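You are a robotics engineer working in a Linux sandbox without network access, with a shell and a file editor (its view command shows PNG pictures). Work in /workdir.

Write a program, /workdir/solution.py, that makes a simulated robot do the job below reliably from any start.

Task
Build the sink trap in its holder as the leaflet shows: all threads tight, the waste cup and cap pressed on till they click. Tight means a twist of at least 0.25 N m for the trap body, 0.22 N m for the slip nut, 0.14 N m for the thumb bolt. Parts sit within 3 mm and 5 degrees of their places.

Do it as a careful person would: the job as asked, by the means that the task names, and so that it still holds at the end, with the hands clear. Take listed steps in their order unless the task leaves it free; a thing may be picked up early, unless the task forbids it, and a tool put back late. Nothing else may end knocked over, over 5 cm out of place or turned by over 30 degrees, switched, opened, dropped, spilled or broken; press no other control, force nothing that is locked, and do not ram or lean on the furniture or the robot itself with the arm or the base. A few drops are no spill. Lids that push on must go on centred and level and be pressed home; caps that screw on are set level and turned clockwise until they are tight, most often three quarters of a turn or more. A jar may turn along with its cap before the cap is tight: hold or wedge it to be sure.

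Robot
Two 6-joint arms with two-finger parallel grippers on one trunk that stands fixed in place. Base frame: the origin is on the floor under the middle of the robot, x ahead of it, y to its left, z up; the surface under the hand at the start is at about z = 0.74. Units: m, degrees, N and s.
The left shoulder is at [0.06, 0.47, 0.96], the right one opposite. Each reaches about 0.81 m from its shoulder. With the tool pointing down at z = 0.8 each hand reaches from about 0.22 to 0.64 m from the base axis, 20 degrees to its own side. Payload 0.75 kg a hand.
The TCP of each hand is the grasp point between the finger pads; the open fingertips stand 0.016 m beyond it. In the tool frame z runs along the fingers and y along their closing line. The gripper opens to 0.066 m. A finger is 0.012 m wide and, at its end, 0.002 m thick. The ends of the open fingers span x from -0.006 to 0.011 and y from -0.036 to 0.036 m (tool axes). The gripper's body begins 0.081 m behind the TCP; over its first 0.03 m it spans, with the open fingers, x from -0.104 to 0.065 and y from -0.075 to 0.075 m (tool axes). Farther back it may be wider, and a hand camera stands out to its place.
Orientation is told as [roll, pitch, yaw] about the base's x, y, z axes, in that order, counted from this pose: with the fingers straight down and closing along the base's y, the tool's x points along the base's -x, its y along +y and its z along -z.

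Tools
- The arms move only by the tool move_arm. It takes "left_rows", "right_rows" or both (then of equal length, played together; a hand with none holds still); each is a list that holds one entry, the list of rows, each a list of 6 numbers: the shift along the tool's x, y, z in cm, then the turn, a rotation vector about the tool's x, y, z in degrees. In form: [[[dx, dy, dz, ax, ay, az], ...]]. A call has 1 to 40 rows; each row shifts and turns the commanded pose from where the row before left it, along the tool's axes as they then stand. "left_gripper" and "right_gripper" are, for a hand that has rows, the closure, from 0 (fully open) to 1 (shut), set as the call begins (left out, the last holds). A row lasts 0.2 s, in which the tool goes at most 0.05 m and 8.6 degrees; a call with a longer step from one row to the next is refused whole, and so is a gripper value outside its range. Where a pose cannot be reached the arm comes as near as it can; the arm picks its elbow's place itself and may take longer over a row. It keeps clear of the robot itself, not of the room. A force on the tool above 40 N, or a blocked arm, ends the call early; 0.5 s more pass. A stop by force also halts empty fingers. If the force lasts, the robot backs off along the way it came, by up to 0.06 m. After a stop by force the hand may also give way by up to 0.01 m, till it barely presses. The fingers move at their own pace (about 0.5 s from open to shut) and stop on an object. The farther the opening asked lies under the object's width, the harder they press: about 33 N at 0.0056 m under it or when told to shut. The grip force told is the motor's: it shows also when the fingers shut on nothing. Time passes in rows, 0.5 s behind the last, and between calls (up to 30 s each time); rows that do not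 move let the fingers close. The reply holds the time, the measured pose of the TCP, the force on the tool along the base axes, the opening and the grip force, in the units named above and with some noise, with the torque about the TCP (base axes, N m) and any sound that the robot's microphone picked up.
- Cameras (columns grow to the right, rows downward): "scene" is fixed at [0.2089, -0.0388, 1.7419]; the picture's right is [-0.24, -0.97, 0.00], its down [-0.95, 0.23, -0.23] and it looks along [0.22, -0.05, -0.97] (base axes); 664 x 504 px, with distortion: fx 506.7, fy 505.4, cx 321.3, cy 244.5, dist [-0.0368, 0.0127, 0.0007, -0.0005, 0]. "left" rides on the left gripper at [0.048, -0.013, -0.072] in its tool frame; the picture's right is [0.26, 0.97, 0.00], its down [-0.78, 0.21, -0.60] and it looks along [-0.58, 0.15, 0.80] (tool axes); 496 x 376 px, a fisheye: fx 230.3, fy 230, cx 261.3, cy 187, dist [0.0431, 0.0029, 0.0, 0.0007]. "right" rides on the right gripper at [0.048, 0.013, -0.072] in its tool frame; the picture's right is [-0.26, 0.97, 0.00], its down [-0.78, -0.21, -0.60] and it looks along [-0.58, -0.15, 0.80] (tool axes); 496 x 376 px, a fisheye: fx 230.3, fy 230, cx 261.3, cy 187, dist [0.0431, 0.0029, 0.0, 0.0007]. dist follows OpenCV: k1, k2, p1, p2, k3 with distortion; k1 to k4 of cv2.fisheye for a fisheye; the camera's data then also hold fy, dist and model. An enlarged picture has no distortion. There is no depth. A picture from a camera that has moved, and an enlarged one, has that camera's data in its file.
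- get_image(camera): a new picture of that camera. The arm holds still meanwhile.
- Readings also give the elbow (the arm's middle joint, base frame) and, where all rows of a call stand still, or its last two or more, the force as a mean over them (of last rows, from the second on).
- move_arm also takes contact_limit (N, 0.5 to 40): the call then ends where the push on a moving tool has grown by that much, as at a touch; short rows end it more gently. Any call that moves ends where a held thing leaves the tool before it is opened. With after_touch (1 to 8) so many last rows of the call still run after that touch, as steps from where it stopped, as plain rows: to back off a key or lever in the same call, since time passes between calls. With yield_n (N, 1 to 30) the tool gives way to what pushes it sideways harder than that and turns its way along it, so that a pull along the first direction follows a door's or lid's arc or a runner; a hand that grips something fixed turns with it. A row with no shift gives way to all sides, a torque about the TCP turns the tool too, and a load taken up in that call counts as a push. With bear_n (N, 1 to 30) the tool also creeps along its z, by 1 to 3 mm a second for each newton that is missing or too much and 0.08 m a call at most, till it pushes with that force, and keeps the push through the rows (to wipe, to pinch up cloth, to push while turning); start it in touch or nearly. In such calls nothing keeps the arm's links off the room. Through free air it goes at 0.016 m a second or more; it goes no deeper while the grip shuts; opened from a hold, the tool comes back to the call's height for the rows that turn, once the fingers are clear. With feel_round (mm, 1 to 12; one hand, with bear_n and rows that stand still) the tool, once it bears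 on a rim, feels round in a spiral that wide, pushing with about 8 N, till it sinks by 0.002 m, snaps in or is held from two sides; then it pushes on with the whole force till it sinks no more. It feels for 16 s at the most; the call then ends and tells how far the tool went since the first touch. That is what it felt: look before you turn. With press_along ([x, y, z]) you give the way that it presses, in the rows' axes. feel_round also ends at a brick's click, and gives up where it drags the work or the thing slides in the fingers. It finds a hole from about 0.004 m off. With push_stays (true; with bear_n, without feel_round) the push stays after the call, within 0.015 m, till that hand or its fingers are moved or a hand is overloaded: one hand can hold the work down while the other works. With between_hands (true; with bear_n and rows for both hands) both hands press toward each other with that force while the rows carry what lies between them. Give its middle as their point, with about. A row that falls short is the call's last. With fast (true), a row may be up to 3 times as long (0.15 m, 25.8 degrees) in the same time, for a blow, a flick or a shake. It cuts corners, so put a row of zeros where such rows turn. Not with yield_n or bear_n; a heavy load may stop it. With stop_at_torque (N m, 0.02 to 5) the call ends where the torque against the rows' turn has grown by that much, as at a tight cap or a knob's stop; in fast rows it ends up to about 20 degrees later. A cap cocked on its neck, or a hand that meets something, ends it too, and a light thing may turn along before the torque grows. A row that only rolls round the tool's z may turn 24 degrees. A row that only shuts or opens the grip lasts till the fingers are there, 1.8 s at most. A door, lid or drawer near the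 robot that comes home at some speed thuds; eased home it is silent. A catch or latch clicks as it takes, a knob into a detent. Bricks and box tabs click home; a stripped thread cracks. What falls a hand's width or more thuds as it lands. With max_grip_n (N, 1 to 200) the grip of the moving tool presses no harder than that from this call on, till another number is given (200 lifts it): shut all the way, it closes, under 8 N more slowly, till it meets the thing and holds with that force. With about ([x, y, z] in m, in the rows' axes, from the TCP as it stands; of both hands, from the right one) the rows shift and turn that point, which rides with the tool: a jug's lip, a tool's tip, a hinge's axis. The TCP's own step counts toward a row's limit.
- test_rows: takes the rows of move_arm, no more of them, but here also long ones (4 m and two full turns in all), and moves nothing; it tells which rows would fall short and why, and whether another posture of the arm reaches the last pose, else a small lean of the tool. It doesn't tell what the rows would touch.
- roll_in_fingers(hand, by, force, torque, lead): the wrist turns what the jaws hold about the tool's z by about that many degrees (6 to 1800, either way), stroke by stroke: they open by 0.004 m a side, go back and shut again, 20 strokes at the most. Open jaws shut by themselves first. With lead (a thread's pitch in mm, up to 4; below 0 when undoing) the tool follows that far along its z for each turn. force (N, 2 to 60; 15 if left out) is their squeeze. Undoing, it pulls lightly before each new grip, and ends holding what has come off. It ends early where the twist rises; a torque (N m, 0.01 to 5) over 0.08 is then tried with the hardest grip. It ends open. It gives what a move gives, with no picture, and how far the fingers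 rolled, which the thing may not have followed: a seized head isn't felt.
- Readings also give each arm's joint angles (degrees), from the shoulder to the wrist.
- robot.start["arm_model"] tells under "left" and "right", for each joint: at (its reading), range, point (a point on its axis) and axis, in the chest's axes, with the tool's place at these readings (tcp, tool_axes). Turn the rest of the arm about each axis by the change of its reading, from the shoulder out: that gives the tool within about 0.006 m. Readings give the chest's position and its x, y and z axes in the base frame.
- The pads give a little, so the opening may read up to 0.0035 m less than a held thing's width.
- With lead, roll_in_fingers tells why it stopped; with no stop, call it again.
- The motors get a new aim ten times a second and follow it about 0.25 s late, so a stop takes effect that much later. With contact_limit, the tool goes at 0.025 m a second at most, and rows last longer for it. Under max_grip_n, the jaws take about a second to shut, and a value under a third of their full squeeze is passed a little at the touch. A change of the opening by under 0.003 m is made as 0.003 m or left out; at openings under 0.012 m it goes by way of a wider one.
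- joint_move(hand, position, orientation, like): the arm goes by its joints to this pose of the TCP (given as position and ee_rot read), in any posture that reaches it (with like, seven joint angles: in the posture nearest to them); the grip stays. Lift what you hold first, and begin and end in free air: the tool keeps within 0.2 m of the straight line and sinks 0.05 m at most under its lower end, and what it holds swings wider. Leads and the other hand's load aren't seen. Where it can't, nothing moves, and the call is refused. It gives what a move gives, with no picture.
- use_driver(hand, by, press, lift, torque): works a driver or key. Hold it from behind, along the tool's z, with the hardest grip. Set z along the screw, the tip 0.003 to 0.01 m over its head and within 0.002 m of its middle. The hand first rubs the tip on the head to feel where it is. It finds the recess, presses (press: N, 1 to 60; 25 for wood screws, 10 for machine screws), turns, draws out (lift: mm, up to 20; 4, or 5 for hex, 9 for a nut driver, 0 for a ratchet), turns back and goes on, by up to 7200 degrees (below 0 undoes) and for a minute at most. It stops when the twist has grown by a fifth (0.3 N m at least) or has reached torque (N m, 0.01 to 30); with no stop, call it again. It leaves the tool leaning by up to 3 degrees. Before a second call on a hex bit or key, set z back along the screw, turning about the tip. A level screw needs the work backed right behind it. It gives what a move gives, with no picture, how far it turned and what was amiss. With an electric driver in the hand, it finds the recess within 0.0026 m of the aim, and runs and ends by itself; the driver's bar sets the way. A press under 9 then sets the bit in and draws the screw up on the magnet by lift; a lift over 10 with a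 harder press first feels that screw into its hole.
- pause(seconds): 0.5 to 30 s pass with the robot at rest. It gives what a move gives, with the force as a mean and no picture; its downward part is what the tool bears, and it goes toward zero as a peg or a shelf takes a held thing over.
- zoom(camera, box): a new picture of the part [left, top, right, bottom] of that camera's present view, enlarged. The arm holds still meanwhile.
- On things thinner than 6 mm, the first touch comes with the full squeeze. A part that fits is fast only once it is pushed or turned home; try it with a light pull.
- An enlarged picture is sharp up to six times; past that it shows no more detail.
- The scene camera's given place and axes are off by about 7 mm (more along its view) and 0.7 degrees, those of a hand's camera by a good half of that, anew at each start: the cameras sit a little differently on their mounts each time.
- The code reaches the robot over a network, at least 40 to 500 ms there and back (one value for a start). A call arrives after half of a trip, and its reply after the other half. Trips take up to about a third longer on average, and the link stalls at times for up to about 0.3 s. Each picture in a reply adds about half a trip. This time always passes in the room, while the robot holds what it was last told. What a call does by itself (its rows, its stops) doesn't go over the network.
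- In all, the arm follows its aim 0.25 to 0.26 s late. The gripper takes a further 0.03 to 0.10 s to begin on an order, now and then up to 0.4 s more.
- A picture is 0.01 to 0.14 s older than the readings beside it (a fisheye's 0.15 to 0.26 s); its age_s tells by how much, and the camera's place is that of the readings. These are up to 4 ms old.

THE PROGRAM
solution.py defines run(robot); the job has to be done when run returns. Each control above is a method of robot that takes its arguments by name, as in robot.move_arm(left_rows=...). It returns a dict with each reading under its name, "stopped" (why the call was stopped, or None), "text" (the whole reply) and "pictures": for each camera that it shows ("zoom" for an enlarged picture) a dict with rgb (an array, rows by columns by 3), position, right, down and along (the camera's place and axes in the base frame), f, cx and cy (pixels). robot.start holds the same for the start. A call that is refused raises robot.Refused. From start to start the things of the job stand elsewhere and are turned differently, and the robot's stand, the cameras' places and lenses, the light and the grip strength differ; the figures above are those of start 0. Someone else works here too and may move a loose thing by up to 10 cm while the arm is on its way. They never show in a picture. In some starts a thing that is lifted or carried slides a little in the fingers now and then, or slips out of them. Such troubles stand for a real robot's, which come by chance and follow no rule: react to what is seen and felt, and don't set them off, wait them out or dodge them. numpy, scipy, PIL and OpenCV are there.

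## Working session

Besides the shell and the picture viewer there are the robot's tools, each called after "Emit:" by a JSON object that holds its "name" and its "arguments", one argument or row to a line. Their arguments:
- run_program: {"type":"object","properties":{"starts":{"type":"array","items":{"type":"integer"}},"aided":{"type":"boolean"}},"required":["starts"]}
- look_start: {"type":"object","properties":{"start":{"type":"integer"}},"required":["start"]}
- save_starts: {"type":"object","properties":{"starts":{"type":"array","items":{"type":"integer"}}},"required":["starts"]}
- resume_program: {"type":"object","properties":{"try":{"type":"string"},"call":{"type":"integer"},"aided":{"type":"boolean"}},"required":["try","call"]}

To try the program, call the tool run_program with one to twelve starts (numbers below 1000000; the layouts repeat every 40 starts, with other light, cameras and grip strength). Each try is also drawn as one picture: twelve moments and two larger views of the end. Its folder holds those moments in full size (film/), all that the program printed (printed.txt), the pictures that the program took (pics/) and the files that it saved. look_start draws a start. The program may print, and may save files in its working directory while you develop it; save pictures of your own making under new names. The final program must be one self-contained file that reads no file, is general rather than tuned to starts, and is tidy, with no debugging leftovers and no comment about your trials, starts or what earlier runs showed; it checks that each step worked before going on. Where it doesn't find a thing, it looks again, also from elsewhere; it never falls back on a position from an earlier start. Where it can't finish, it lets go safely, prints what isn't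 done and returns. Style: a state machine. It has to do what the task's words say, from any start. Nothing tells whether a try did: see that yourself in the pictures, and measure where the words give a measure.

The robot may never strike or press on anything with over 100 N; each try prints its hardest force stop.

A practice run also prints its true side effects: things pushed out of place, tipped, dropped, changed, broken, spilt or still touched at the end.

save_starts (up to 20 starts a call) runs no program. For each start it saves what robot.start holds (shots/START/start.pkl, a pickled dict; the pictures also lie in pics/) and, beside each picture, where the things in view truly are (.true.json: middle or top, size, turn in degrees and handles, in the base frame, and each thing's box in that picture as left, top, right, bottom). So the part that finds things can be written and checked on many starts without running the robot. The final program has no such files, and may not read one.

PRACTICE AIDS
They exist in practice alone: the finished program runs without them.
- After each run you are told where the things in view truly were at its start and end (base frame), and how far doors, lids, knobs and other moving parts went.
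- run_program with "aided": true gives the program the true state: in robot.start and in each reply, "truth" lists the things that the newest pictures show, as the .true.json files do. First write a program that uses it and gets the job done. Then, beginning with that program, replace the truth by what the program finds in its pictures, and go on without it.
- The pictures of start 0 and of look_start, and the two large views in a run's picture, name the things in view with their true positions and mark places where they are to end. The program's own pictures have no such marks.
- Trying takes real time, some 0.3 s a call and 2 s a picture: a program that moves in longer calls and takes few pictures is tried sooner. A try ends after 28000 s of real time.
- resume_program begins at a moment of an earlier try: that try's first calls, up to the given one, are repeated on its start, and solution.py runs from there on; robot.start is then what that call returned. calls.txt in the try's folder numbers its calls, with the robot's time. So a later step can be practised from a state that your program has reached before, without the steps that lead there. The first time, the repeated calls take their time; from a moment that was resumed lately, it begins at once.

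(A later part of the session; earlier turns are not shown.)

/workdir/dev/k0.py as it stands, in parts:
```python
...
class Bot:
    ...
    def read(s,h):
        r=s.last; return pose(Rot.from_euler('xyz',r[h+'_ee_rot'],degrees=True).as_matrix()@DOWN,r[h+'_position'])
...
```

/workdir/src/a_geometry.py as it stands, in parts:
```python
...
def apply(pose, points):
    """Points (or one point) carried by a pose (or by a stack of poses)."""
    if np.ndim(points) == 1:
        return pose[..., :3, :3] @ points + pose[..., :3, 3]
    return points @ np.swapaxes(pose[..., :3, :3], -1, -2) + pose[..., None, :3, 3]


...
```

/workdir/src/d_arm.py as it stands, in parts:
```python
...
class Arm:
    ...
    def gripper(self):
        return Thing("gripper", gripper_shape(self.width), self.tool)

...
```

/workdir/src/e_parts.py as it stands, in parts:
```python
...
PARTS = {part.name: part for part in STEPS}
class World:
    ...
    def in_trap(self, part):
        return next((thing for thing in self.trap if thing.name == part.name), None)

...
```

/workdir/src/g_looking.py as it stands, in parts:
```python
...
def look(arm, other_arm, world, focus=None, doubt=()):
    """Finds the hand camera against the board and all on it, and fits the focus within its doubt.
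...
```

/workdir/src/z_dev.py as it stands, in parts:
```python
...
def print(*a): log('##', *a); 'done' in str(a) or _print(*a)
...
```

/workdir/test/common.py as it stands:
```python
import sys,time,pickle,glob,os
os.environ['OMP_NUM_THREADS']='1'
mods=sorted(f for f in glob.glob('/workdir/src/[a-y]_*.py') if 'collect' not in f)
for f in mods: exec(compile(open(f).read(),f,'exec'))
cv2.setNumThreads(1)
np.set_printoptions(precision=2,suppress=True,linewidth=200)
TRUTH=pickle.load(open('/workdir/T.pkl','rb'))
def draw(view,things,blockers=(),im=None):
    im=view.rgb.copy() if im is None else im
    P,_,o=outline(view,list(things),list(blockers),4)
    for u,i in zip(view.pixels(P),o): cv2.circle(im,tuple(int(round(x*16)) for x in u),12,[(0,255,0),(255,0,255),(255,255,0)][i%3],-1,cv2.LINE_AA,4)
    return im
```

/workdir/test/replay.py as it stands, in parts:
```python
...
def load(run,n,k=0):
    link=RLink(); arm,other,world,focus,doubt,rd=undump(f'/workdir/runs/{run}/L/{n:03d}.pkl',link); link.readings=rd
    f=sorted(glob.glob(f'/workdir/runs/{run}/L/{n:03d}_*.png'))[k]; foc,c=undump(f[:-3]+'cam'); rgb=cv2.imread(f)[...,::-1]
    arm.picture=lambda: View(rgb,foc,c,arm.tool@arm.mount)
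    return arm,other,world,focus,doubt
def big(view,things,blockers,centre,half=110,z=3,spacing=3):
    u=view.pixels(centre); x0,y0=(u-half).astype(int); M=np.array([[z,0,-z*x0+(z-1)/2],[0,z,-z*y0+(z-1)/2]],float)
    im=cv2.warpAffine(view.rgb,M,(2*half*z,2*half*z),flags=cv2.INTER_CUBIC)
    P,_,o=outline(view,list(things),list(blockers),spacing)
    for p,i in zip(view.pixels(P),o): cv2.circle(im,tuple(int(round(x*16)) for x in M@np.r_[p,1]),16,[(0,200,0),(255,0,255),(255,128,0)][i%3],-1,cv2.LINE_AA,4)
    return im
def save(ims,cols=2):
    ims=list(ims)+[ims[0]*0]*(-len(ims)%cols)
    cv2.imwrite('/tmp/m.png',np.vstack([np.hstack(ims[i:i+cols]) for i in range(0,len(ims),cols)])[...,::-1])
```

View /tmp/m.png

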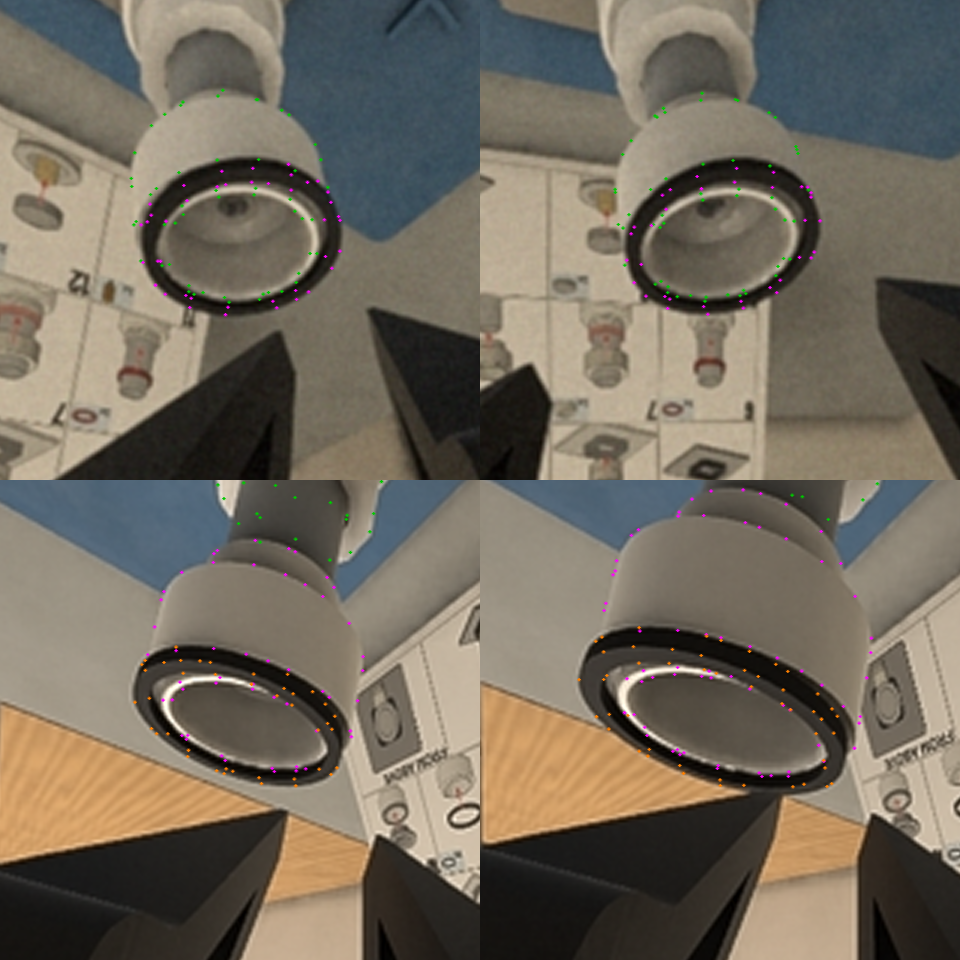

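```bash
cd /workdir; for s in 0 2 7 26; do echo "== $s"; f=runs/033_start$s/out.txt; n=$(grep -n "^insert \[upper sealing ring\]" $f | head -1 | cut -d: -f1); m=$(grep -n "upper sealing ring: done" $f | head -1 | cut -d: -f1); sed -n "$n,${m}p" $f | tail -11 | cut -c1-170; done
```

```text
== 0
  look78 r q0.68 st0.66 d0.1° [ 0.1 -0.1 -0. ]  0.3s
   load q0.77 w3.2 [-0.1  0.1  0. ] [-0.  -0.  -0.1] err[-0.1  1.4  0.1] tilt 0/1
    glide#493 z219.3 [ 0.1 -0.3  0. ] 0.2° F[ 0.2 -0.3 -0.9]
    glide#495 z270.6 [-1.  -0.3  0.5] 0.3° F[ 2.8  0.8  1. ]
inspect [upper sealing ring] call 495 t963.1 real 1976 cpu 96
  look79 r q0.75 st0.74 d0.1° [ 0.3  0.3  0.5] focus0.77 [ 1.3 -1.6  1.6] 3° err[-0.3  0.1  0.2] tilt 2/4 0.3s
  sits False [   1.5    0.9  211.6] level 209.4 tilt 2.1
    travel#497 r 1 to[ 45.  15.  82. -22.  58.  35.] off[-0.  -0.5  0.6  0.  -0.4  0.3]
  look80 r q0.74 st0.71 d0.2° [-0.6  0.3  0.4] focus0.62 [ 1.9  2.  -0. ] 2° err[ 0.   1.1 -2.1] tilt 3/4 0.6s
  sits True [  2.4  -0.3 208.9] level 209.4 tilt 2.5
## upper sealing ring: done
== 2
    glide#517 z224.0 [-0.7 -0.2  0.9] 0.3° F[-3.3 -3.6 -1.4]
    glide#518 z220.3 [-0.1 -0.7 -2.8] 0.3° F[-1.6 -1.1 -1.5]
    glide#519 z223.3 [-0.  -0.1  0.2] 0.1° F[-1.5 -1.6 -1.2]
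  look77 r q0.68 st0.65 d0.1° [ 0.   0.   0.2]  0.3s
   load q0.69 w2.6 [-0.4 -0.1  0.4] [ 0.1  0.1 -0.1] err[ 1.2  0.9 -0.1] tilt 1/1
    glide#521 z221.8 [ 0.8 -1.4  2. ] 0.1° F[-3.5 -4.1 -1.8]
    glide#523 z270.0 [-0.2  0.8 -1.1] 0.1° F[ 2.6  1.6  0.9]
inspect [upper sealing ring] call 523 t972.4 real 1795 cpu 61
  look78 r q0.76 st0.73 d0.1° [ 0.1 -0.1 -0.7] focus0.82 [-2.2 -1.8  1.1] 1° err[-1.9  0.9  1.6] tilt 1/0 0.3s
  sits True [   0.2    0.7  210.7] level 209.4 tilt 2.1
## upper sealing ring: done
== 7
    glide#456 z222.2 [ 0.8 -0.8 -0.7] 0.2° F[ 0.8 -0.4 -0.5]
    glide#457 z222.6 [ 0.1 -1.4 -0.3] 0.2° F[ 1.3  0.1 -0.7]
  look77 r q0.73 st0.70 d0.0° [-0.2  0.1 -0. ]  0.3s
   load q0.85 w2.7 [ 0.1  0.2  0.1] [ 0.1  0.1 -0.2] err[ 0.2 -0.4  0.5] tilt 1/1
    glide#459 z223.2 [-0.   0.1  0.2] 0.3° F[ 2.2  1.3  0.7]
    glide#460 z220.5 [-0.7 -0.4  0.5] 0.2° F[-0.3 -1.  -0.4]
    glide#462 z267.2 [-0.6 -0.2 -0.8] 0.2° F[ 1.7  0.5  0.1]
inspect [upper sealing ring] call 462 t880.6 real 1901 cpu 96
  look78 r q0.77 st0.73 d0.1° [-0.1  0.  -0.1] focus0.88 [-1.1 -0.2  1.8] 3° err[-0.8  0.4 -0.3] tilt 4/4 0.5s
  sits True [ -0.8  -0.2 210.8] level 209.4 tilt 2.8
## upper sealing ring: done
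== 26
    glide#470 z224.5 [-0.9  0.1  0.4] 0.4° F[-2.7 -2.5 -0.7]
    glide#471 z225.7 [ 0.4 -0.6  1.7] 0.2° F[ 0.9  0.6 -0.2]
    glide#472 z224.9 [-0.5  0.6  0.9] 0.3° F[ 2.3  1.4  0.3]
  look79 r q0.72 st0.69 d0.1° [-0.  -0.1 -0.3]  0.2s
   load q0.72 w2.0 [-0.  -0.1  0.1] [ 0.   0.  -0.1] err[-0.4 -0.2  1.2] tilt 1/1
    glide#474 z220.5 [-0.4  0.1 -0.3] 0.2° F[-3.8 -3.8 -1.5]
    glide#476 z256.3 [ 0.9  0.4 -2.4] 0.2° F[ 1.5  2.   0.1]
inspect [upper sealing ring] call 476 t843.8 real 1666 cpu 61
  look80 r q0.71 st0.68 d0.1° [ 0.4  0.6  0.2] focus0.67 [-2.5 -2.8  0.4] 4° err[-2.9 -3.5 -1.1] tilt 3/3 0.4s
  sits True [   0.     0.1  210.3] level 209.4 tilt 1.8
## upper sealing ring: done
```

```bash
cd /workdir; f=runs/033_start7/out.txt; m=$(grep -n "upper sealing ring: done" $f | head -1 | cut -d: -f1); sed -n "$m,\$p" $f | grep -v "glide#" | head -90 | cut -c1-170
```

```text
## upper sealing ring: done
plan [waste strainer] call 463 t880.6 real 1903 cpu 97
  pick right 36 cost 0.0 at [ 462.3 -321.1  748.1] tilt 0 
take [waste strainer] call 463 t880.6 real 1903 cpu 97
    travel#465 r 2 to[ 39.  27. 108. -46.  53. 122.] off[-0.   0.4 -0.5 -0.1  0.3  0.7]
  look79 r q0.87 st0.00 d0.3° [ 0.4 -0.6  0.5] focus0.84 [-0.3  0.4  0.2] 1° err[ 0.2  0.1  0.8] tilt 1/0 0.3s
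  look80 r q0.85 st0.00 d0.1° [ 0.3 -0.2 -0.4] focus0.82 [-0.1  0.3  0.1] 0° err[ 0.1  0.3  0.9] tilt 0/0 0.2s
    squeeze#471 w58.7 gf32.7
   STOP 472 move_arm ["right joints allow a turn about the tool's z of: [50.0, -290.0]", 'stops so far: 1, the hardest at 40 N', 'stopped in row 8 (right hand): the held 
## waste strainer: the right arm was stopped: stopped in row 8 (right hand): the held thing left the tool; the commanded pose is now the measured one
recover [waste strainer] call 473 t902.9 real 1919 cpu 98
survey [waste strainer] call 475 t906.9 real 1922 cpu 98
    travel#476 r 1 to[ -9.  -9. 106.   2.  73. -10.] off[-0.3 -0.5 -0.3 -0.1  0.3 -0.3]
    waste strainer err[-0.8 -1.3  1. ] tilt 0/0
    thumb bolt err[ 0.8 -2.2 -0.3] tilt 90/90
    waste cap err[ 0.3 -0.3 -0.2] tilt 0/0
plan [waste strainer] call 482 t913.7 real 1933 cpu 100
  pick right 28 cost 0.2 at [ 468.  -317.   748.5] tilt 0 
take [waste strainer] call 482 t913.7 real 1933 cpu 100
    travel#483 r 1 to[ 35.  26. 104. -36.  52. 110.] off[ 0.1  0.1 -0.4 -0.3  0.2  0.1]
  look81 r q0.87 st0.00 d0.2° [-0.2  0.2 -0. ] focus0.85 [ 1.2  0.5 -0.1] 0° err[ 0.4 -0.7  1. ] tilt 1/0 0.4s
  look82 r q0.88 st0.00 d0.1° [ 0.2 -0.2  0.2] focus0.86 [-0.1  0.3  0. ] 0° err[ 0.3 -0.4  1. ] tilt 1/0 0.3s
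    squeeze#493 w58.7 gf33.3
   load q0.83 w58.7 [-0.7  0.3  0.4] [-0.2  1.7 -0.6] err[-0.1  0.5  0.5] tilt 1/1
insert [waste strainer] call 495 t939.4 real 1952 cpu 101
    travel#497 r 3 to[ 33.  21.  73.  25.  70. -52.] off[ 0.  -0.1 -0.4  0.   0.3 -0.2]
  look83 r q0.72 st0.69 d0.5° [ 1.2 -2.5 -1.1]  0.3s
   load q0.78 w58.7 [-0.1  0.2  0.1] [ 0.2  0.1 -0.1] err[ 0.9 -4.3  0.4] tilt 0/0
  look84 r q0.69 st0.66 d0.1° [ 0.  -0.1  0.4]  0.5s
   load q0.78 w58.7 [ 0.1  0.  -0.1] [-0.  -0.   0.1] err[ 0.8 -3.9  0.9] tilt 2/2
  look85 r q0.66 st0.63 d0.1° [-0.1  0.1 -0.2]  0.3s
   load q0.78 w58.7 [-0.1 -0.   0. ] [-0.  -0.   0.1] err[ 0.8 -4.3  0. ] tilt 1/1
inspect [waste strainer] call 509 t965.5 real 1983 cpu 103
  look86 r q0.77 st0.73 d0.2° [ 0.5 -0.   0.2] focus0.80 [-0.   0.5  3.3] 3° err[ 0.7 -5.6  0.9] tilt 3/4 0.4s
  sits False [ -0.2   1.4 202.4] level 199.0 tilt 2.0
    travel#511 r 1 to[ 52.   9.  89. -21.  59.  50.] off[-0.1 -0.1  0.1  0.3  0.  -0.1]
  look87 r q0.82 st0.79 d0.5° [-0.4 -0.6  0.2] focus0.86 [ 0.   2.6  2.6] 3° err[ 0.7 -4.4  0.1] tilt 4/4 0.4s
  sits True [ -0.2   0.9 201.5] level 199.0 tilt 3.6
## waste strainer: done
plan [thumb bolt] call 512 t972.2 real 1991 cpu 104
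  pick right 80f cost 7.3 at [ 264.1   12.6  757.6] tilt 90 rest [ 424.1 -278.6  757.6] 90
take [thumb bolt] call 512 t972.2 real 1993 cpu 107
    travel#514 r 2 to[  55.   39.   78.   21.   59. -130.] off[ 0.  -0.1 -0.1  0.   0.2 -0.2]
  look88 r q0.86 st0.09 d0.6° [ 0.2 -0.3  0.2] focus0.80 [-0.4 -0.2  1. ] 1° err[ 0.5 -2.2  0.4] tilt 90/90 0.3s
  look89 r q0.80 st0.00 d0.1° [-0.7 -0.2 -0.9] focus0.77 [ 0.1 -0.4  0.6] 0° err[ 0.6 -2.7  1. ] tilt 90/90 0.3s
    squeeze#522 w18.5 gf32.9
   load q0.84 w18.5 [ 0.2  0.6  0.6] [-0.2 -0.3 -0.8] err[ 0.7 -4.1  2.3] tilt 90/90
stage [thumb bolt] call 524 t998.5 real 2013 cpu 108
    travel#525 r 3 to[  19.   33.   94.   12.   60. -117.] off[ 0.1  0.2 -0.2 -0.1  0.1  0.2]
  look90 r q0.86 st0.48 d0.2° [-1.5  4.2  0.4]  0.3s
   load q0.82 w18.5 [-0.2 -0.1 -0.2] [ 0.2  0.3 -0.5] err[-0.2 -1.2  1. ] tilt 90/90
  look91 r q0.87 st0.48 d0.1° [ 0.2 -0.2 -0.2]  0.3s
   load q0.85 w18.5 [-0.   0.5 -0. ] [ 0.  -0.   0.4] err[ 0.1 -0.7  1.1] tilt 89/90
plan [thumb bolt] call 532 t1016.6 real 2037 cpu 109
  pick right 52 cost 0.6 at [ 424.8 -278.2  757.6] tilt 90 
take [thumb bolt] call 532 t1016.6 real 2037 cpu 110
    travel#533 r 1 to[  4.  50.  68.  29.  91.  47.] off[ 0.1 -0.  -0.4 -0.1  0.1  0.3]
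  look92 r q0.85 st0.85 d0.5° [ 0.4 -0.5 -0.9] focus0.77 [-1.  -0.3 -0.7] 1° err[-0.4 -0.1 -0.7] tilt 89/90 0.2s
  look93 r q0.84 st0.85 d0.1° [-0.1 -0.4 -0.2] focus0.75 [ 0.1 -0.3  0.9] 2° err[-0.  -0.  -0.1] tilt 90/90 0.2s
    squeeze#542 w18.5 gf33.0
   load q0.81 w18.5 [ 0.1 -0.5 -0.4] [-0.1  0.2  0.3] err[ 0.6 -0.9 -0.2] tilt 90/90
insert [thumb bolt] call 544 t1039.3 real 2056 cpu 110
    travel#545 r 3 to[ 53.  11.  96. -50.  44.  79.] off[-0.1 -0.2  0.6 -0.4 -0.4  0.4]
  look94 r q0.58 st0.53 d0.4° [ 1.5  0.   1.4]  1.1s
   load q0.78 w18.5 [-0.1 -0.3 -0.2] [-0.1  0.   0. ] err[ 0.  -2.3 -0.3] tilt 1/1
  look95 r q0.59 st0.54 d0.2° [ 0.1  0.4  0.4]  0.6s
   load q0.79 w18.5 [-0.3  0.6  0.2] [ 0.4  0.3 -0.4] err[ 0.2 -1.7 -0.2] tilt 1/1
  look96 r q0.61 st0.56 d0.2° [ 0.2 -0.3  0.4]  0.5s
   load q0.75 w18.5 [-0.  -0.4 -0. ] [-0.2  0.1  0.5] err[ 0.5 -1.8  0.2] tilt 0/0
    push#561 3 pad[  0.3  -0.6 231.9] F[ 1.1  1.5  2.9] w18.5
   stroke#562 t1070.5 turned 35 Mz 16 truth 130.0 0.963
inspect [thumb bolt] call 564 t1074.5 real 2100 cpu 113
  look97 r q0.71 st0.69 d0.3° [-1.1  0.4 -0.9] focus0.74 [ 0.   0.3  0.2] 2° err[ 0.7 -2.1  0.2] tilt 1/0 0.4s
  sits True [ -0.2   0.1 194.1] level 193.9 tilt 0.8
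screw [thumb bolt] call 565 t1074.5 real 2101 cpu 114
    travel#566 r 1 to[ -9.  -9. 106.   2.  73. -10.] off[ 0.1 -0.3 -0.   0.2  0.  -0.1]
    travel#567 l 1 to[-40.  38.  75. -81.  44. -79.] off[-0.3 -0.1  0.  -0.   0.   0.1]
  look98 l q0.71 st0.69 d0.4° [ 0.1 -0.4 -1.8]  0.4s
  look99 l q0.68 st0.67 d0.2° [-0.  -0.1 -0. ]  0.2s
    squeeze#573 w55.0 gf33.4
  sweep right 36 0 start 120 span 100 cost 3.9
    travel#574 r 1 to[ 24.  37.  46.  37. 100. -84.] off[-0.1 -0.3  0.3  0.   0.1 -0.3]
  look100 r q0.70 st0.66 d0.3° [ 0.1  0.5 -0.6]  0.2s
  look101 r q0.66 st0.63 d0.1° [-0.   0.1  0.7]  0.5s
    squeeze#581 w18.5 gf32.7
   stroke#597 t1128.8 turned 135 Mz 13 12 17 10 13 9 8 10 4 7 5 2 2 4 4 truth 30.0 0.963
  look102 r q0.68 st0.64 d0.1° [-0.1  0.1  0.1] focus0.77 [ 0.7  0.5  0.2] 2° err[ 1.6 -1.8  0.5] tilt 0/0 0.2s
    squeeze#601 w18.5 gf22.0
   stroke#603 t1142.0 turned 235 Mz 6 truth -70.0 0.963
    squeeze#606 w18.7 gf22.2
```

```bash
cd /workdir; for s in 0 2 26; do echo "== $s"; f=runs/033_start$s/out.txt; m=$(grep -n "^inspect \[waste strainer\]" $f | head -1 | cut -d: -f1); sed -n "$((m-6)),$((m+6))p" $f | cut -c1-170; done; ls runs/033_start0; python3 - <<'E'
import pickle
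T=pickle.load(open('/workdir/T.pkl','rb'))
t=T[0]
for k in (t if isinstance(t,list) else t.items()): print(k)
E
```

```text
== 0
    glide#525 z236.3 [-0.2 -0.3  2.2] 0.2° F[ 1.4  2.7 -0.5]
    glide#526 z236.4 [-0.3 -0.   2.2] 0.3° F[ 1.7  2.   0.1]
    glide#527 z226.2 [-1.1 -0.9  1.1] 0.2° F[-2.  -3.3 -1.9]
    glide#528 z219.4 [ 0.6  0.6  2.8] 0.4° F[ 1.8  1.8  0.7]
    glide#529 z217.4 [-0.7 -0.6  0.7] 0.1° F[-0.9 -1.  -1.1]
    glide#531 z269.0 [-1.2 -0.4  2.8] 0.4° F[ 1.   1.9  0.6]
inspect [waste strainer] call 531 t1029.3 real 2044 cpu 100
  look86 r q0.71 st0.65 d0.1° [-0.5 -0.1  0.2] focus0.80 [-0.4 -0.7 -0.3] 1° err[ 1.  -0.2 -0.8] tilt 0/0 0.3s
  sits True [ -0.3  -0.4 198.6] level 199.0 tilt 0.2
## waste strainer: done
plan [thumb bolt] call 532 t1029.3 real 2045 cpu 100
  pick left 68f cost 9.1 at [ 336.6  168.7  749.6] tilt 90 rest [ 404.6   29.4  757.6] 90
take [thumb bolt] call 532 t1029.3 real 2049 cpu 103
== 2
    glide#544 z233.7 [ 0.2  0.5  0.3] 0.2° F[ 3.8  3.2  0.4]
  look83 r q0.70 st0.68 d0.1° [ 0.  -0.2 -0.3]  0.2s
   load q0.69 w57.7 [ 0.1  0.  -0.2] [ 0.  -0.1 -0.1] err[-0.7  1.1  1.2] tilt 0/0
    glide#546 z224.6 [-1.2  0.5  0.2] 0.3° F[ 0.3  0.4 -0.2]
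    glide#547 z217.2 [-1.  -0.4  1.3] 0.3° F[-4.3 -2.5 -1.6]
    glide#549 z257.8 [-0.9 -2.2 -3.9] 0.3° F[-0.5 -0.6 -0.7]
inspect [waste strainer] call 549 t1019.4 real 1841 cpu 64
  look84 r q0.73 st0.70 d0.1° [-0.1  0.1  0.1] focus0.71 [-0.3 -0.2  0.5] 1° err[-0.6  0.8  0.2] tilt 0/0 0.4s
  sits True [ -0.    0.1 199.6] level 199.0 tilt 0.3
## waste strainer: done
plan [thumb bolt] call 550 t1019.4 real 1842 cpu 64
  pick right 52 cost 0.9 at [ 389.8 -141.1  757.6] tilt 90 
take [thumb bolt] call 550 t1019.4 real 1842 cpu 64
== 26
  look85 r q0.66 st0.62 d0.1° [ 0.  -0.1  0. ]  0.3s
   load q0.65 w58.0 [ 0.1 -0.  -0.1] [-0.2 -0.1  0.6] err[-0.1 -0.5 -0.1] tilt 0/0
    glide#497 z230.8 [-0.5  0.8  4. ] 0.5° F[ 1.   0.9 -0.1]
    glide#498 z225.7 [-0.4 -0.2 -1.1] 0.3° F[-0.3  0.6 -0.6]
    glide#499 z220.9 [-0.4  0.8  2.7] 0.2° F[-1.7 -2.5 -1.4]
    glide#501 z261.2 [ 0.4  0.3 -1.7] 0.3° F[-0.4 -0.3 -1.6]
inspect [waste strainer] call 501 t888.6 real 1710 cpu 65
  look86 r q0.76 st0.74 d0.1° [ 0.2  0.   0.6] focus0.70 [ 0.   0.5  1.3] 2° err[ 0.8 -0.1  0.1] tilt 2/3 0.5s
  sits True [ -0.1   0.1 200.4] level 199.0 tilt 2.3
## waste strainer: done
plan [thumb bolt] call 502 t888.6 real 1711 cpu 65
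  pick right 124 cost 7.2 at [ 509.4 -227.4  757.5] tilt 90 rest [ 440.4 -132.6  757.6] 90
take [thumb bolt] call 502 t888.6 real 1714 cpu 68
L
calls.txt
film
film.png
out.txt
pics
printed.txt
solution.py
('sediment cup', {'name': 'sediment cup', 'centre': [0.553, 0.01, 0.776], 'size': [0.056, 0.056, 0.056], 'yaw': -90.0, 'tilt': 0, 'foot_top_z': [0.748, 0.804], 'box': [409, 103, 445, 132]})
('sealing ring L', {'name': 'sealing ring', 'centre': [0.458, 0.01, 0.757], 'size': [0.056, 0.056, 0.004], 'yaw': -90.0, 'tilt': 0, 'foot_top_z': [0.755, 0.759], 'box': [406, 54, 438, 91]})
('dip tube', {'name': 'dip tube', 'centre': [0.344, -0.081, 0.795], 'size': [0.031, 0.031, 0.095], 'yaw': 86.0, 'tilt': 0, 'foot_top_z': [0.748, 0.843], 'box': [361, -11, 424, 36]})
('red washer', {'name': 'red washer', 'centre': [0.345, -0.011, 0.751], 'size': [0.039, 0.039, 0.007], 'yaw': -49.0, 'tilt': 0, 'foot_top_z': [0.748, 0.755], 'box': [398, 0, 424, 29]})
('sealing ring R', {'name': 'sealing ring', 'centre': [0.458, -0.24, 0.757], 'size': [0.056, 0.056, 0.004], 'yaw': -90.0, 'tilt': 0, 'foot_top_z': [0.755, 0.759], 'box': [284, 78, 319, 112]})
('waste strainer', {'name': 'waste strainer', 'centre': [0.533, -0.368, 0.756], 'size': [0.059, 0.059, 0.017], 'yaw': 129.0, 'tilt': 0, 'foot_top_z': [0.748, 0.765], 'box': [226, 137, 258, 167]})
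('trap body', {'name': 'trap body', 'centre': [0.526, 0.102, 0.776], 'size': [0.056, 0.086, 0.068], 'yaw': 51.0, 'tilt': 90, 'foot_top_z': [0.748, 0.804], 'box': [434, 73, 479, 123]})
('slip nut', {'name': 'slip nut', 'centre': [0.34, -0.161, 0.758], 'size': [0.048, 0.048, 0.02], 'yaw': 0.0, 'tilt': 0, 'foot_top_z': [0.748, 0.768], 'box': [315, -2, 354, 35]})
('waste cup', {'name': 'waste cup', 'centre': [0.553, -0.24, 0.768], 'size': [0.056, 0.056, 0.041], 'yaw': -90.0, 'tilt': 0, 'foot_top_z': [0.748, 0.789], 'box': [296, 129, 330, 164]})
('thumb bolt', {'name': 'thumb bolt', 'centre': [0.318, 0.16, 0.75], 'size': [0.02, 0.02, 0.042], 'yaw': 129.0, 'tilt': 90, 'foot_top_z': [0.736, 0.764], 'box': [457, -14, 481, 14]})
('waste cap', {'name': 'waste cap', 'centre': [0.363, -0.291, 0.755], 'size': [0.042, 0.042, 0.014], 'yaw': 10.0, 'tilt': 0, 'foot_top_z': [0.748, 0.762], 'box': [243, 34, 271, 60]})
('blue work board', {'name': 'blue work board', 'centre': [0.468, -0.115, 0.751], 'size': [0.53, 0.28, 0.022], 'yaw': -90.0, 'tilt': 0, 'foot_top_z': [0.74, 0.762], 'box': [193, -33, 500, 183]})
('trap holder', {'name': 'trap holder', 'centre': [0.503, -0.115, 0.762], 'size': [0.13, 0.13, 0.028], 'yaw': -90.0, 'tilt': 0, 'foot_top_z': [0.748, 0.776], 'box': [330, 57, 405, 124]})
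```

```bash
cd /workdir; grep -n "^take \[waste cup\]" -A12 runs/033_start4/out.txt | grep look; grep -n "^take \[waste cup\]" -A12 runs/033_start7/out.txt | grep look;  grep -n "^take \[waste cup\]" -A12 runs/033_start2/out.txt | grep look; grep -n "^take \[waste cup\]" -A12 runs/033_start0/out.txt | grep look; ls runs/033_start7/L | grep -E "^0(7[4-9]|8[3-7])"
```

```text
392-  look60 r q0.84 st0.81 d0.2° [ 0.6  0.9 -0.7] focus0.86 [-0.4 -0.   0.5] 1° err[ 0.  -0.5  1.3] tilt 1/0 0.4s
394-  look61 r q0.84 st0.81 d0.1° [-0.1  0.2 -0.2] focus0.85 [ 0.1 -0.1  0. ] 1° err[ 0.2 -0.5  1.3] tilt 1/0 0.3s
418-  look66 r q0.80 st0.70 d0.2° [ 0.8  1.   0. ] focus0.83 [ 0.  -0.5  0.5] 1° err[ 0.6 -1.1  1.3] tilt 1/0 0.3s
420-  look67 r q0.78 st0.71 d0.1° [-0.3  0.1 -0.3] focus0.85 [-0.5  0.1 -0.3] 1° err[ 0.1 -1.   0.9] tilt 1/0 0.3s
428-  look68 r q0.79 st0.76 d0.5° [ 1.2 -1.   0.7]  0.3s
449-  look66 r q0.84 st0.82 d0.3° [ 0.9  0.9 -0.3] focus0.83 [ 0.7  1.5  0.9] 1° err[ 0.1  0.7  1.6] tilt 1/0 0.3s
451-  look67 r q0.84 st0.81 d0.1° [-0.2  0.  -0.2] focus0.84 [-0.   0.2 -0.2] 1° err[ 0.1  1.   1.4] tilt 1/0 0.4s
435-  look67 r q0.79 st0.76 d0.3° [ 1.1  1.  -1. ] focus0.81 [-0.2  0.   1.1] 1° err[ 0.1 -0.   1.8] tilt 1/0 0.4s
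437-  look68 r q0.79 st0.75 d0.1° [ 0.1 -0.1 -0.2] focus0.80 [-0.   0.1 -0.1] 0° err[ 0.1  0.   1.7] tilt 1/0 0.2s
074.pkl
074_083.cam
074_083.png
075.pkl
075_084.cam
075_084.png
076.pkl
076_085.cam
076_085.png
077.pkl
077_086.cam
077_086.png
078.pkl
078_087.cam
078_087.png
079.pkl
079_088.cam
079_088.png
083.pkl
083_093.cam
083_093.png
084.pkl
084_094.cam
084_094.png
085.pkl
085_095.cam
085_095.png
086.pkl
086_096.cam
086_096.png
087.pkl
087_097.cam
087_097.png
```

```bash
cd /workdir; cat > /tmp/v.py <<'E'
exec(open('/workdir/test/replay.py').read())
ims=[]
for run,n in (('033_start4',61),('033_start7',67),('033_start7',76),('033_start7',78)):
    arm,other,world,focus,doubt=load(run,n)
    fit=look(arm,other,world,focus,doubt)
    cup=world.loose.get('waste cup') or world.in_trap(PARTS['waste cup'])
    ims.append(big(fit.view,[cup],[arm.gripper()],apply(cup.pose,np.array([0,0,.038])),half=80,z=3,spacing=25))
save(ims)
E
python3 /tmp/v.py
```

```text
(no output)
```

View /tmp/m.png

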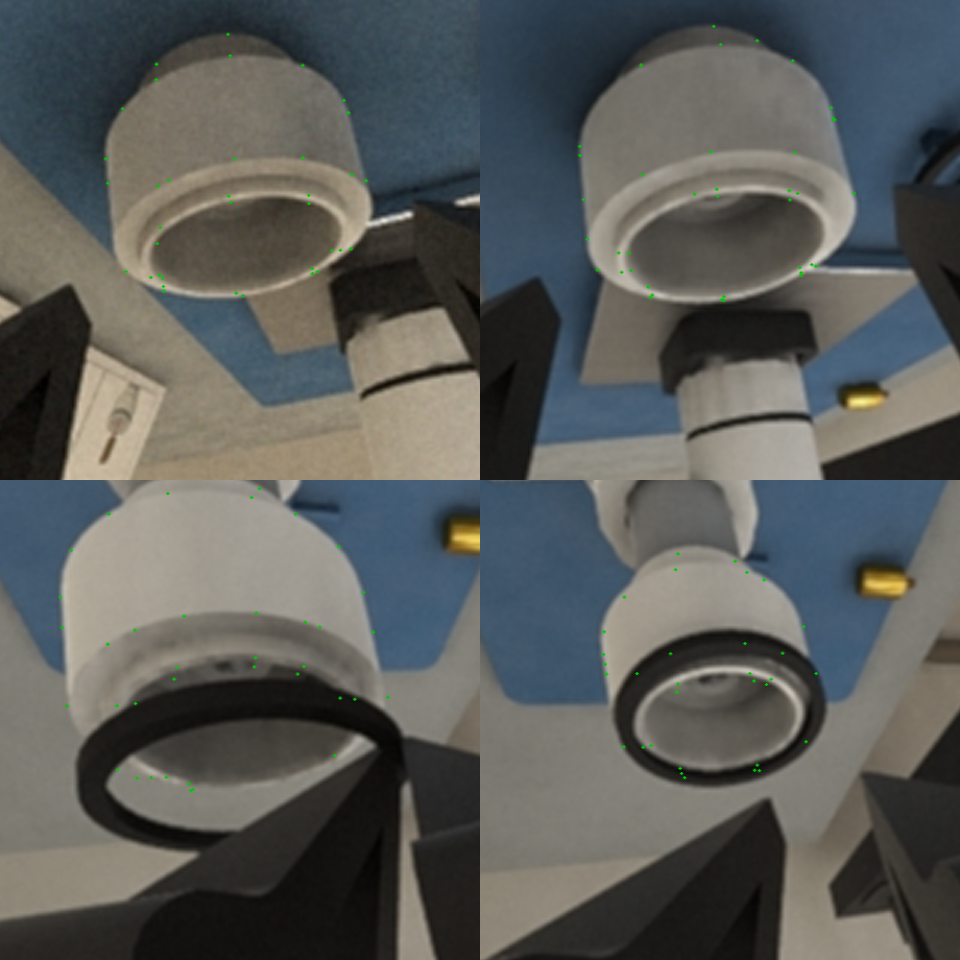

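```bash
cd /workdir; grep -h "^##" runs/03[1-3]_*/out.txt | grep -v done | sort | uniq -c | sort -rn | cut -c1-200; for f in runs/03[1-3]_*/out.txt; do grep -A3 "^inspect \[lower" $f | grep -E "look|sits" | tr '\n' ' ' | sed 's/look[0-9]* . q.*focus//' | cut -c1-170; echo; done
```

```text
      9 ## upper sealing ring: there is no place to put it down
      7 ## trap body: the left hand's camera does not see what it should
      3 ## trap body: it is not where it was
      2 ## thumb bolt: it does not go in
      2 ## red washer: it is not where it was
      1 ## waste strainer: the right arm was stopped: stopped in row 8 (right hand): the held thing left the tool; the commanded pose is now the measured one
      1 ## waste cap: it is not where it was
      1 ## upper sealing ring: it does not sit right
      1 ## trap body: the left arm was stopped: stopped in row 17 (left hand): the force on the tool passed its limit at 40 N (the readings are from after the stop); the commanded pose is now the meas
      1 ## trap body: the left arm was stopped: stopped in row 14 (left hand): the held thing left the tool; the commanded pose is now the measured one
      1 ## trap body: the left arm was stopped: out of reach
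      1 ## thumb bolt: the left arm cannot follow its path
      1 ## The sink trap is built.












  0.80 [-0.3  0.1 -0.2] 1° err[ 0.3  0.9 -0.1] tilt 0/0 0.4s   sits True [ 0.  -0.  53.9] level 54.0 tilt 0.4 

  0.86 [-1.1 -0.8  0.4] 1° err[-0.7 -0.5  0.5] tilt 0/0 0.3s   sits True [-0.5 -0.6 54.5] level 54.0 tilt 0.3 

  0.85 [ 0.  -0.6  0.1] 0° err[ 0.7 -0.4  0.2] tilt 0/0 0.3s   sits True [ 0.1 -0.4 54.1] level 54.0 tilt 0.0 

  0.83 [-1.4  0.4 -0.2] 1° err[ 0.3  0.2 -0.1] tilt 0/0 0.4s   sits True [-0.4  0.3 53.9] level 54.0 tilt 0.3 

  0.87 [-0.2  0.3  0.1] 0° err[ 0.2 -0.8  0.2] tilt 0/0 0.3s   sits True [-0.1  0.2 54.2] level 54.0 tilt 0.1 

  0.79 [-1.2 -0.9  0.1] 0° err[ 1.4 -1.8  0.1] tilt 0/0 0.3s   sits True [-0.4 -0.7 54.2] level 54.0 tilt 0.1 

  0.88 [ 0.1 -0.3  0.4] 0° err[ 0.1 -0.4  0.3] tilt 0/0 0.2s   sits True [ 0.1 -0.2 54.3] level 54.0 tilt 0.1 

  0.85 [-0.8 -1.   0.1] 1° err[ 0.2 -0.6  0.1] tilt 0/0 0.5s   sits True [-0.6 -0.6 54.1] level 54.0 tilt 0.2 

  0.78 [ 0.1  0.4 -0.6] 0° err[ 1.3 -1.1 -0.5] tilt 0/0 0.3s   sits True [  0.1   0.2  53.5] level 54.0 tilt 0.2 
```

```bash
cd /workdir; for s in 0 2 7 26; do echo "== $s"; f=runs/033_start$s/out.txt; m=$(grep -n "^screw \[thumb bolt\]" $f | head -1 | cut -d: -f1); sed -n "$m,\$p" $f | grep -E "stroke|sweep|^##|^[a-z]" | cut -c1-150 | awk '{print}' | tail -22; done
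```

```text
== 0
   stroke#621 t1204.6 turned 235 Mz 13 truth 10.0 0.963
   stroke#626 t1217.5 turned 335 Mz 12 truth -90.0 0.962
   stroke#631 t1229.4 turned 435 Mz 11 truth 170.0 0.962
   stroke#637 t1243.8 turned 535 Mz 8 truth 70.0 0.962
   stroke#642 t1255.6 turned 635 Mz 14 truth -30.0 0.961
   stroke#649 t1271.8 turned 735 Mz 9 truth -129.0 0.961
   stroke#654 t1283.8 turned 835 Mz 10 truth 130.0 0.961
   stroke#661 t1300.0 turned 935 Mz 7 truth 31.0 0.961
   stroke#666 t1312.4 turned 1035 Mz 16 truth -69.0 0.96
   stroke#670 t1323.9 turned 1135 Mz 15 truth -170.0 0.96
   stroke#691 t1349.9 turned 1235 Mz 11 11 9 9 5 8 4 5 2 -2 4 8 10 11 13 truth 91.0 0.96
   stroke#711 t1375.5 turned 1335 Mz 14 12 11 14 9 5 7 2 5 2 4 3 10 11 11 truth -9.0 0.96
   stroke#733 t1403.4 turned 1435 Mz 12 6 10 11 9 12 5 6 4 5 3 4 8 9 10 truth -108.0 0.959
   stroke#752 t1427.4 turned 1535 Mz 11 11 11 7 6 8 7 2 2 6 4 5 9 9 12 truth 151.0 0.959
   stroke#771 t1450.8 turned 1635 Mz 10 11 10 8 8 7 4 4 3 -1 5 8 12 7 10 truth 53.0 0.959
   stroke#789 t1473.4 turned 1735 Mz 11 9 9 7 8 10 8 2 -2 1 7 13 6 18 16 truth -46.0 0.958
   stroke#800 t1490.2 turned 1768 Mz 18 19 28 25 23 truth -77.0 0.958
inspect [thumb bolt] call 804 t1498.4 real 3290 cpu 117
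## thumb bolt: done
plan [waste cap] call 805 t1498.4 real 3291 cpu 118
take [waste cap] call 805 t1498.4 real 3291 cpu 118
## waste cap: it is not where it was
== 2
   stroke#668 t1238.6 turned 575 Mz 7 truth 33.0 0.962
   stroke#673 t1248.5 turned 635 Mz 9 truth -27.0 0.962
   stroke#677 t1258.0 turned 695 Mz 9 truth -87.0 0.961
   stroke#684 t1270.8 turned 755 Mz 7 truth -145.0 0.961
   stroke#689 t1281.5 turned 815 Mz 9 truth 154.0 0.961
   stroke#697 t1295.9 turned 875 Mz 10 truth 94.0 0.961
   stroke#703 t1308.0 turned 935 Mz 13 truth 35.0 0.961
   stroke#708 t1318.7 turned 995 Mz 8 truth -25.0 0.961
   stroke#715 t1332.4 turned 1055 Mz 6 truth -84.0 0.96
   stroke#723 t1346.5 turned 1115 Mz 8 truth -143.0 0.96
   stroke#727 t1355.8 turned 1175 Mz 12 truth 156.0 0.96
   stroke#741 t1373.6 turned 1235 Mz 13 16 10 11 7 5 0 5 11 truth 99.0 0.96
   stroke#756 t1393.6 turned 1295 Mz 15 11 11 13 3 5 2 4 9 truth 39.0 0.96
   stroke#770 t1412.2 turned 1355 Mz 14 16 13 15 8 5 6 10 11 truth -20.0 0.96
   stroke#782 t1427.9 turned 1415 Mz 16 15 14 5 7 6 -0 8 8 truth -77.0 0.959
   stroke#796 t1446.6 turned 1475 Mz 15 14 9 10 3 8 4 6 10 truth -137.0 0.959
   stroke#809 t1463.8 turned 1535 Mz 14 13 14 11 9 3 1 4 11 truth 165.0 0.959
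   stroke#823 t1481.5 turned 1595 Mz 18 16 12 9 9 4 -1 8 8 truth 106.0 0.959
   stroke#835 t1497.2 turned 1655 Mz 13 10 13 13 9 4 8 7 8 truth 47.0 0.959
   stroke#849 t1515.2 turned 1715 Mz 15 15 12 13 9 8 3 5 5 truth -11.0 0.959
   stroke#861 t1530.7 turned 1775 Mz 15 13 10 9 8 1 2 18 21 truth -71.0 0.958
   stroke#871 t1544.9 turned 1802 Mz 18 27 27 32 truth -84.0 0.958
== 7
  sweep right 36 0 start 120 span 100 cost 3.9
   stroke#597 t1128.8 turned 135 Mz 13 12 17 10 13 9 8 10 4 7 5 2 2 4 4 truth 30.0 0.963
   stroke#603 t1142.0 turned 235 Mz 6 truth -70.0 0.963
   stroke#608 t1154.6 turned 335 Mz 4 truth -170.0 0.962
   stroke#614 t1167.5 turned 435 Mz 1 truth 90.0 0.962
   stroke#618 t1179.0 turned 535 Mz 6 truth -11.0 0.962
   stroke#623 t1190.5 turned 635 Mz 6 truth -109.0 0.962
   stroke#628 t1203.4 turned 735 Mz 8 truth 150.0 0.961
   stroke#634 t1216.6 turned 835 Mz 10 truth 53.0 0.961
   stroke#638 t1227.8 turned 935 Mz 10 truth 1.0 0.961
   stroke#643 t1239.6 turned 1035 Mz 17 truth -4.0 0.961
   stroke#661 t1261.1 turned 1135 Mz 29 26 27 15 20 26 23 18 17 18 16 13 20 16 14 truth -63.0 0.961
   stroke#674 t1277.1 turned 1195 Mz 23 20 25 30 20 16 22 27 19 truth -76.0 0.961
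inspect [thumb bolt] call 678 t1285.0 real 2601 cpu 119
## thumb bolt: done
plan [waste cap] call 679 t1285.0 real 2602 cpu 119
take [waste cap] call 679 t1285.0 real 2602 cpu 119
insert [waste cap] call 690 t1309.4 real 2627 cpu 120
inspect [waste cap] call 704 t1337.0 real 2661 cpu 122
## waste cap: done
finish [] call 705 t1337.0 real 2662 cpu 122
## The sink trap is built.
== 26
   stroke#798 t1320.1 turned 80 Mz 9 14 15 9 3 2 8 10 12 15 11 14 truth 126.0 0.963
   stroke#803 t1330.7 turned 160 Mz 18 truth 45.0 0.963
   stroke#808 t1342.2 turned 240 Mz 16 truth -35.0 0.963
   stroke#815 t1355.4 turned 320 Mz 19 truth -116.0 0.962
   stroke#821 t1368.2 turned 400 Mz 15 truth 164.0 0.962
   stroke#827 t1380.4 turned 480 Mz 22 truth 84.0 0.962
   stroke#843 t1400.2 turned 560 Mz 15 10 10 5 3 6 7 15 9 16 7 18 truth 3.0 0.962
   stroke#859 t1419.2 turned 640 Mz 12 16 9 6 1 2 2 11 12 16 17 20 truth -76.0 0.962
   stroke#874 t1437.3 turned 720 Mz 13 10 10 5 5 2 13 16 13 13 13 18 truth -157.0 0.962
   stroke#891 t1457.5 turned 800 Mz 15 12 10 4 2 2 4 8 11 11 12 18 truth 125.0 0.961
   stroke#906 t1475.8 turned 880 Mz 12 10 7 4 5 6 8 8 8 14 17 19 truth 43.0 0.961
   stroke#924 t1497.2 turned 960 Mz 14 11 9 7 3 -2 8 15 14 14 14 15 truth -35.0 0.961
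   stroke#941 t1518.2 turned 1040 Mz 12 10 12 9 4 -0 10 12 9 15 13 19 truth -117.0 0.961
   stroke#958 t1538.7 turned 1120 Mz 5 11 9 9 2 2 6 7 12 14 10 16 truth 163.0 0.96
   stroke#973 t1556.9 turned 1200 Mz 14 12 9 7 2 3 10 13 8 14 16 19 truth 83.0 0.96
   stroke#992 t1580.0 turned 1280 Mz 14 13 15 8 4 3 7 10 -3 18 18 17 truth 3.0 0.96
   stroke#1008 t1599.6 turned 1360 Mz 7 11 11 9 6 0 9 6 12 14 15 16 truth -77.0 0.96
   stroke#1027 t1622.4 turned 1440 Mz 11 12 7 6 3 5 7 13 14 14 13 16 truth -157.0 0.96
   stroke#1042 t1640.8 turned 1520 Mz 10 10 12 8 5 4 7 11 9 11 15 14 truth 124.0 0.959
   stroke#1060 t1662.6 turned 1600 Mz 12 12 8 6 6 5 5 10 14 17 17 12 truth 42.0 0.959
   stroke#1075 t1680.9 turned 1680 Mz 12 11 6 5 2 2 10 9 14 14 11 15 truth -37.0 0.959
   stroke#1091 t1699.6 turned 1760 Mz 16 14 11 11 6 6 17 19 20 30 28 35 truth -116.0 0.959
```

```bash
cd /workdir; for s in 0 7 26; do f=runs/033_start$s/out.txt; grep -n -B4 -A7 -E "^## (red washer|waste cap): it is not where" $f | grep -vE "travel|glide" | cut -c1-170; echo; done
```

```text
714-  look111 r q0.84 st0.89 d0.1° [ 1.   1.   0.8] focus0.75 [ 0.  -0.9  0.1] 3° err[-0.  -0.7  0.1] tilt 1/0 0.3s
716-  look112 r q0.57 st0.00 d0.0° [-0.5  0.3 -0.4] focus0.09 [ 0.  0.  0.] 0° err[-55.   53.3   0.1] tilt 1/0 1.0s
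717:## waste cap: it is not where it was
718-DEV STOP
719-END 1518.0 real 3320

274-  pick right 36 cost 0.0 at [ 318.6  118.3  748. ] tilt 0 
275-take [red washer] call 257 t499.2 real 1231 cpu 76
277-  look45 r q0.56 st0.00 d0.3° [ 0.1 -0.3 -2.1] focus0.15 [ 0.  0.  0.] 0° err[-46.5  42.8   0.5] tilt 0/0 0.8s
278:## red washer: it is not where it was
279-recover [red washer] call 259 t507.0 real 1244 cpu 76
280-survey [red washer] call 259 t507.0 real 1244 cpu 76
282-    red washer err[ 0.1 -6.   0.3] tilt 0/0
283-    slip nut err[-0.  -0.1  0.3] tilt 0/0
284-    waste cup err[ 0.4 -0.2  0.7] tilt 0/0
285-    upper sealing ring err[ 0.4 -0.4  0.3] tilt 0/0

251-  look43 l q0.83 st0.87 d0.2° [-0.4  0.4 -0.2] focus0.88 [-1.2 -0.9 -1.1] 1° err[ 0.1  0.9  2.4] tilt 1/0 0.4s
253-  look44 l q0.69 st0.86 d0.2° [-0.5  0.1 -0.5] focus0.12 [ 0.  0.  0.] 0° err[ 20.1  49.9   2.4] tilt 1/0 1.1s
254:## red washer: it is not where it was
255-recover [red washer] call 244 t424.6 real 956 cpu 38
256-survey [red washer] call 244 t424.6 real 956 cpu 38
258-    red washer err[-2.  -1.7  8.1] tilt 24/0
259-    slip nut err[-2.4  0.   1.9] tilt 0/15
260-    waste cup err[ 0.3 -0.1  0.7] tilt 0/0
261-    upper sealing ring err[ 0.1 -0.1  0.4] tilt 0/0
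```

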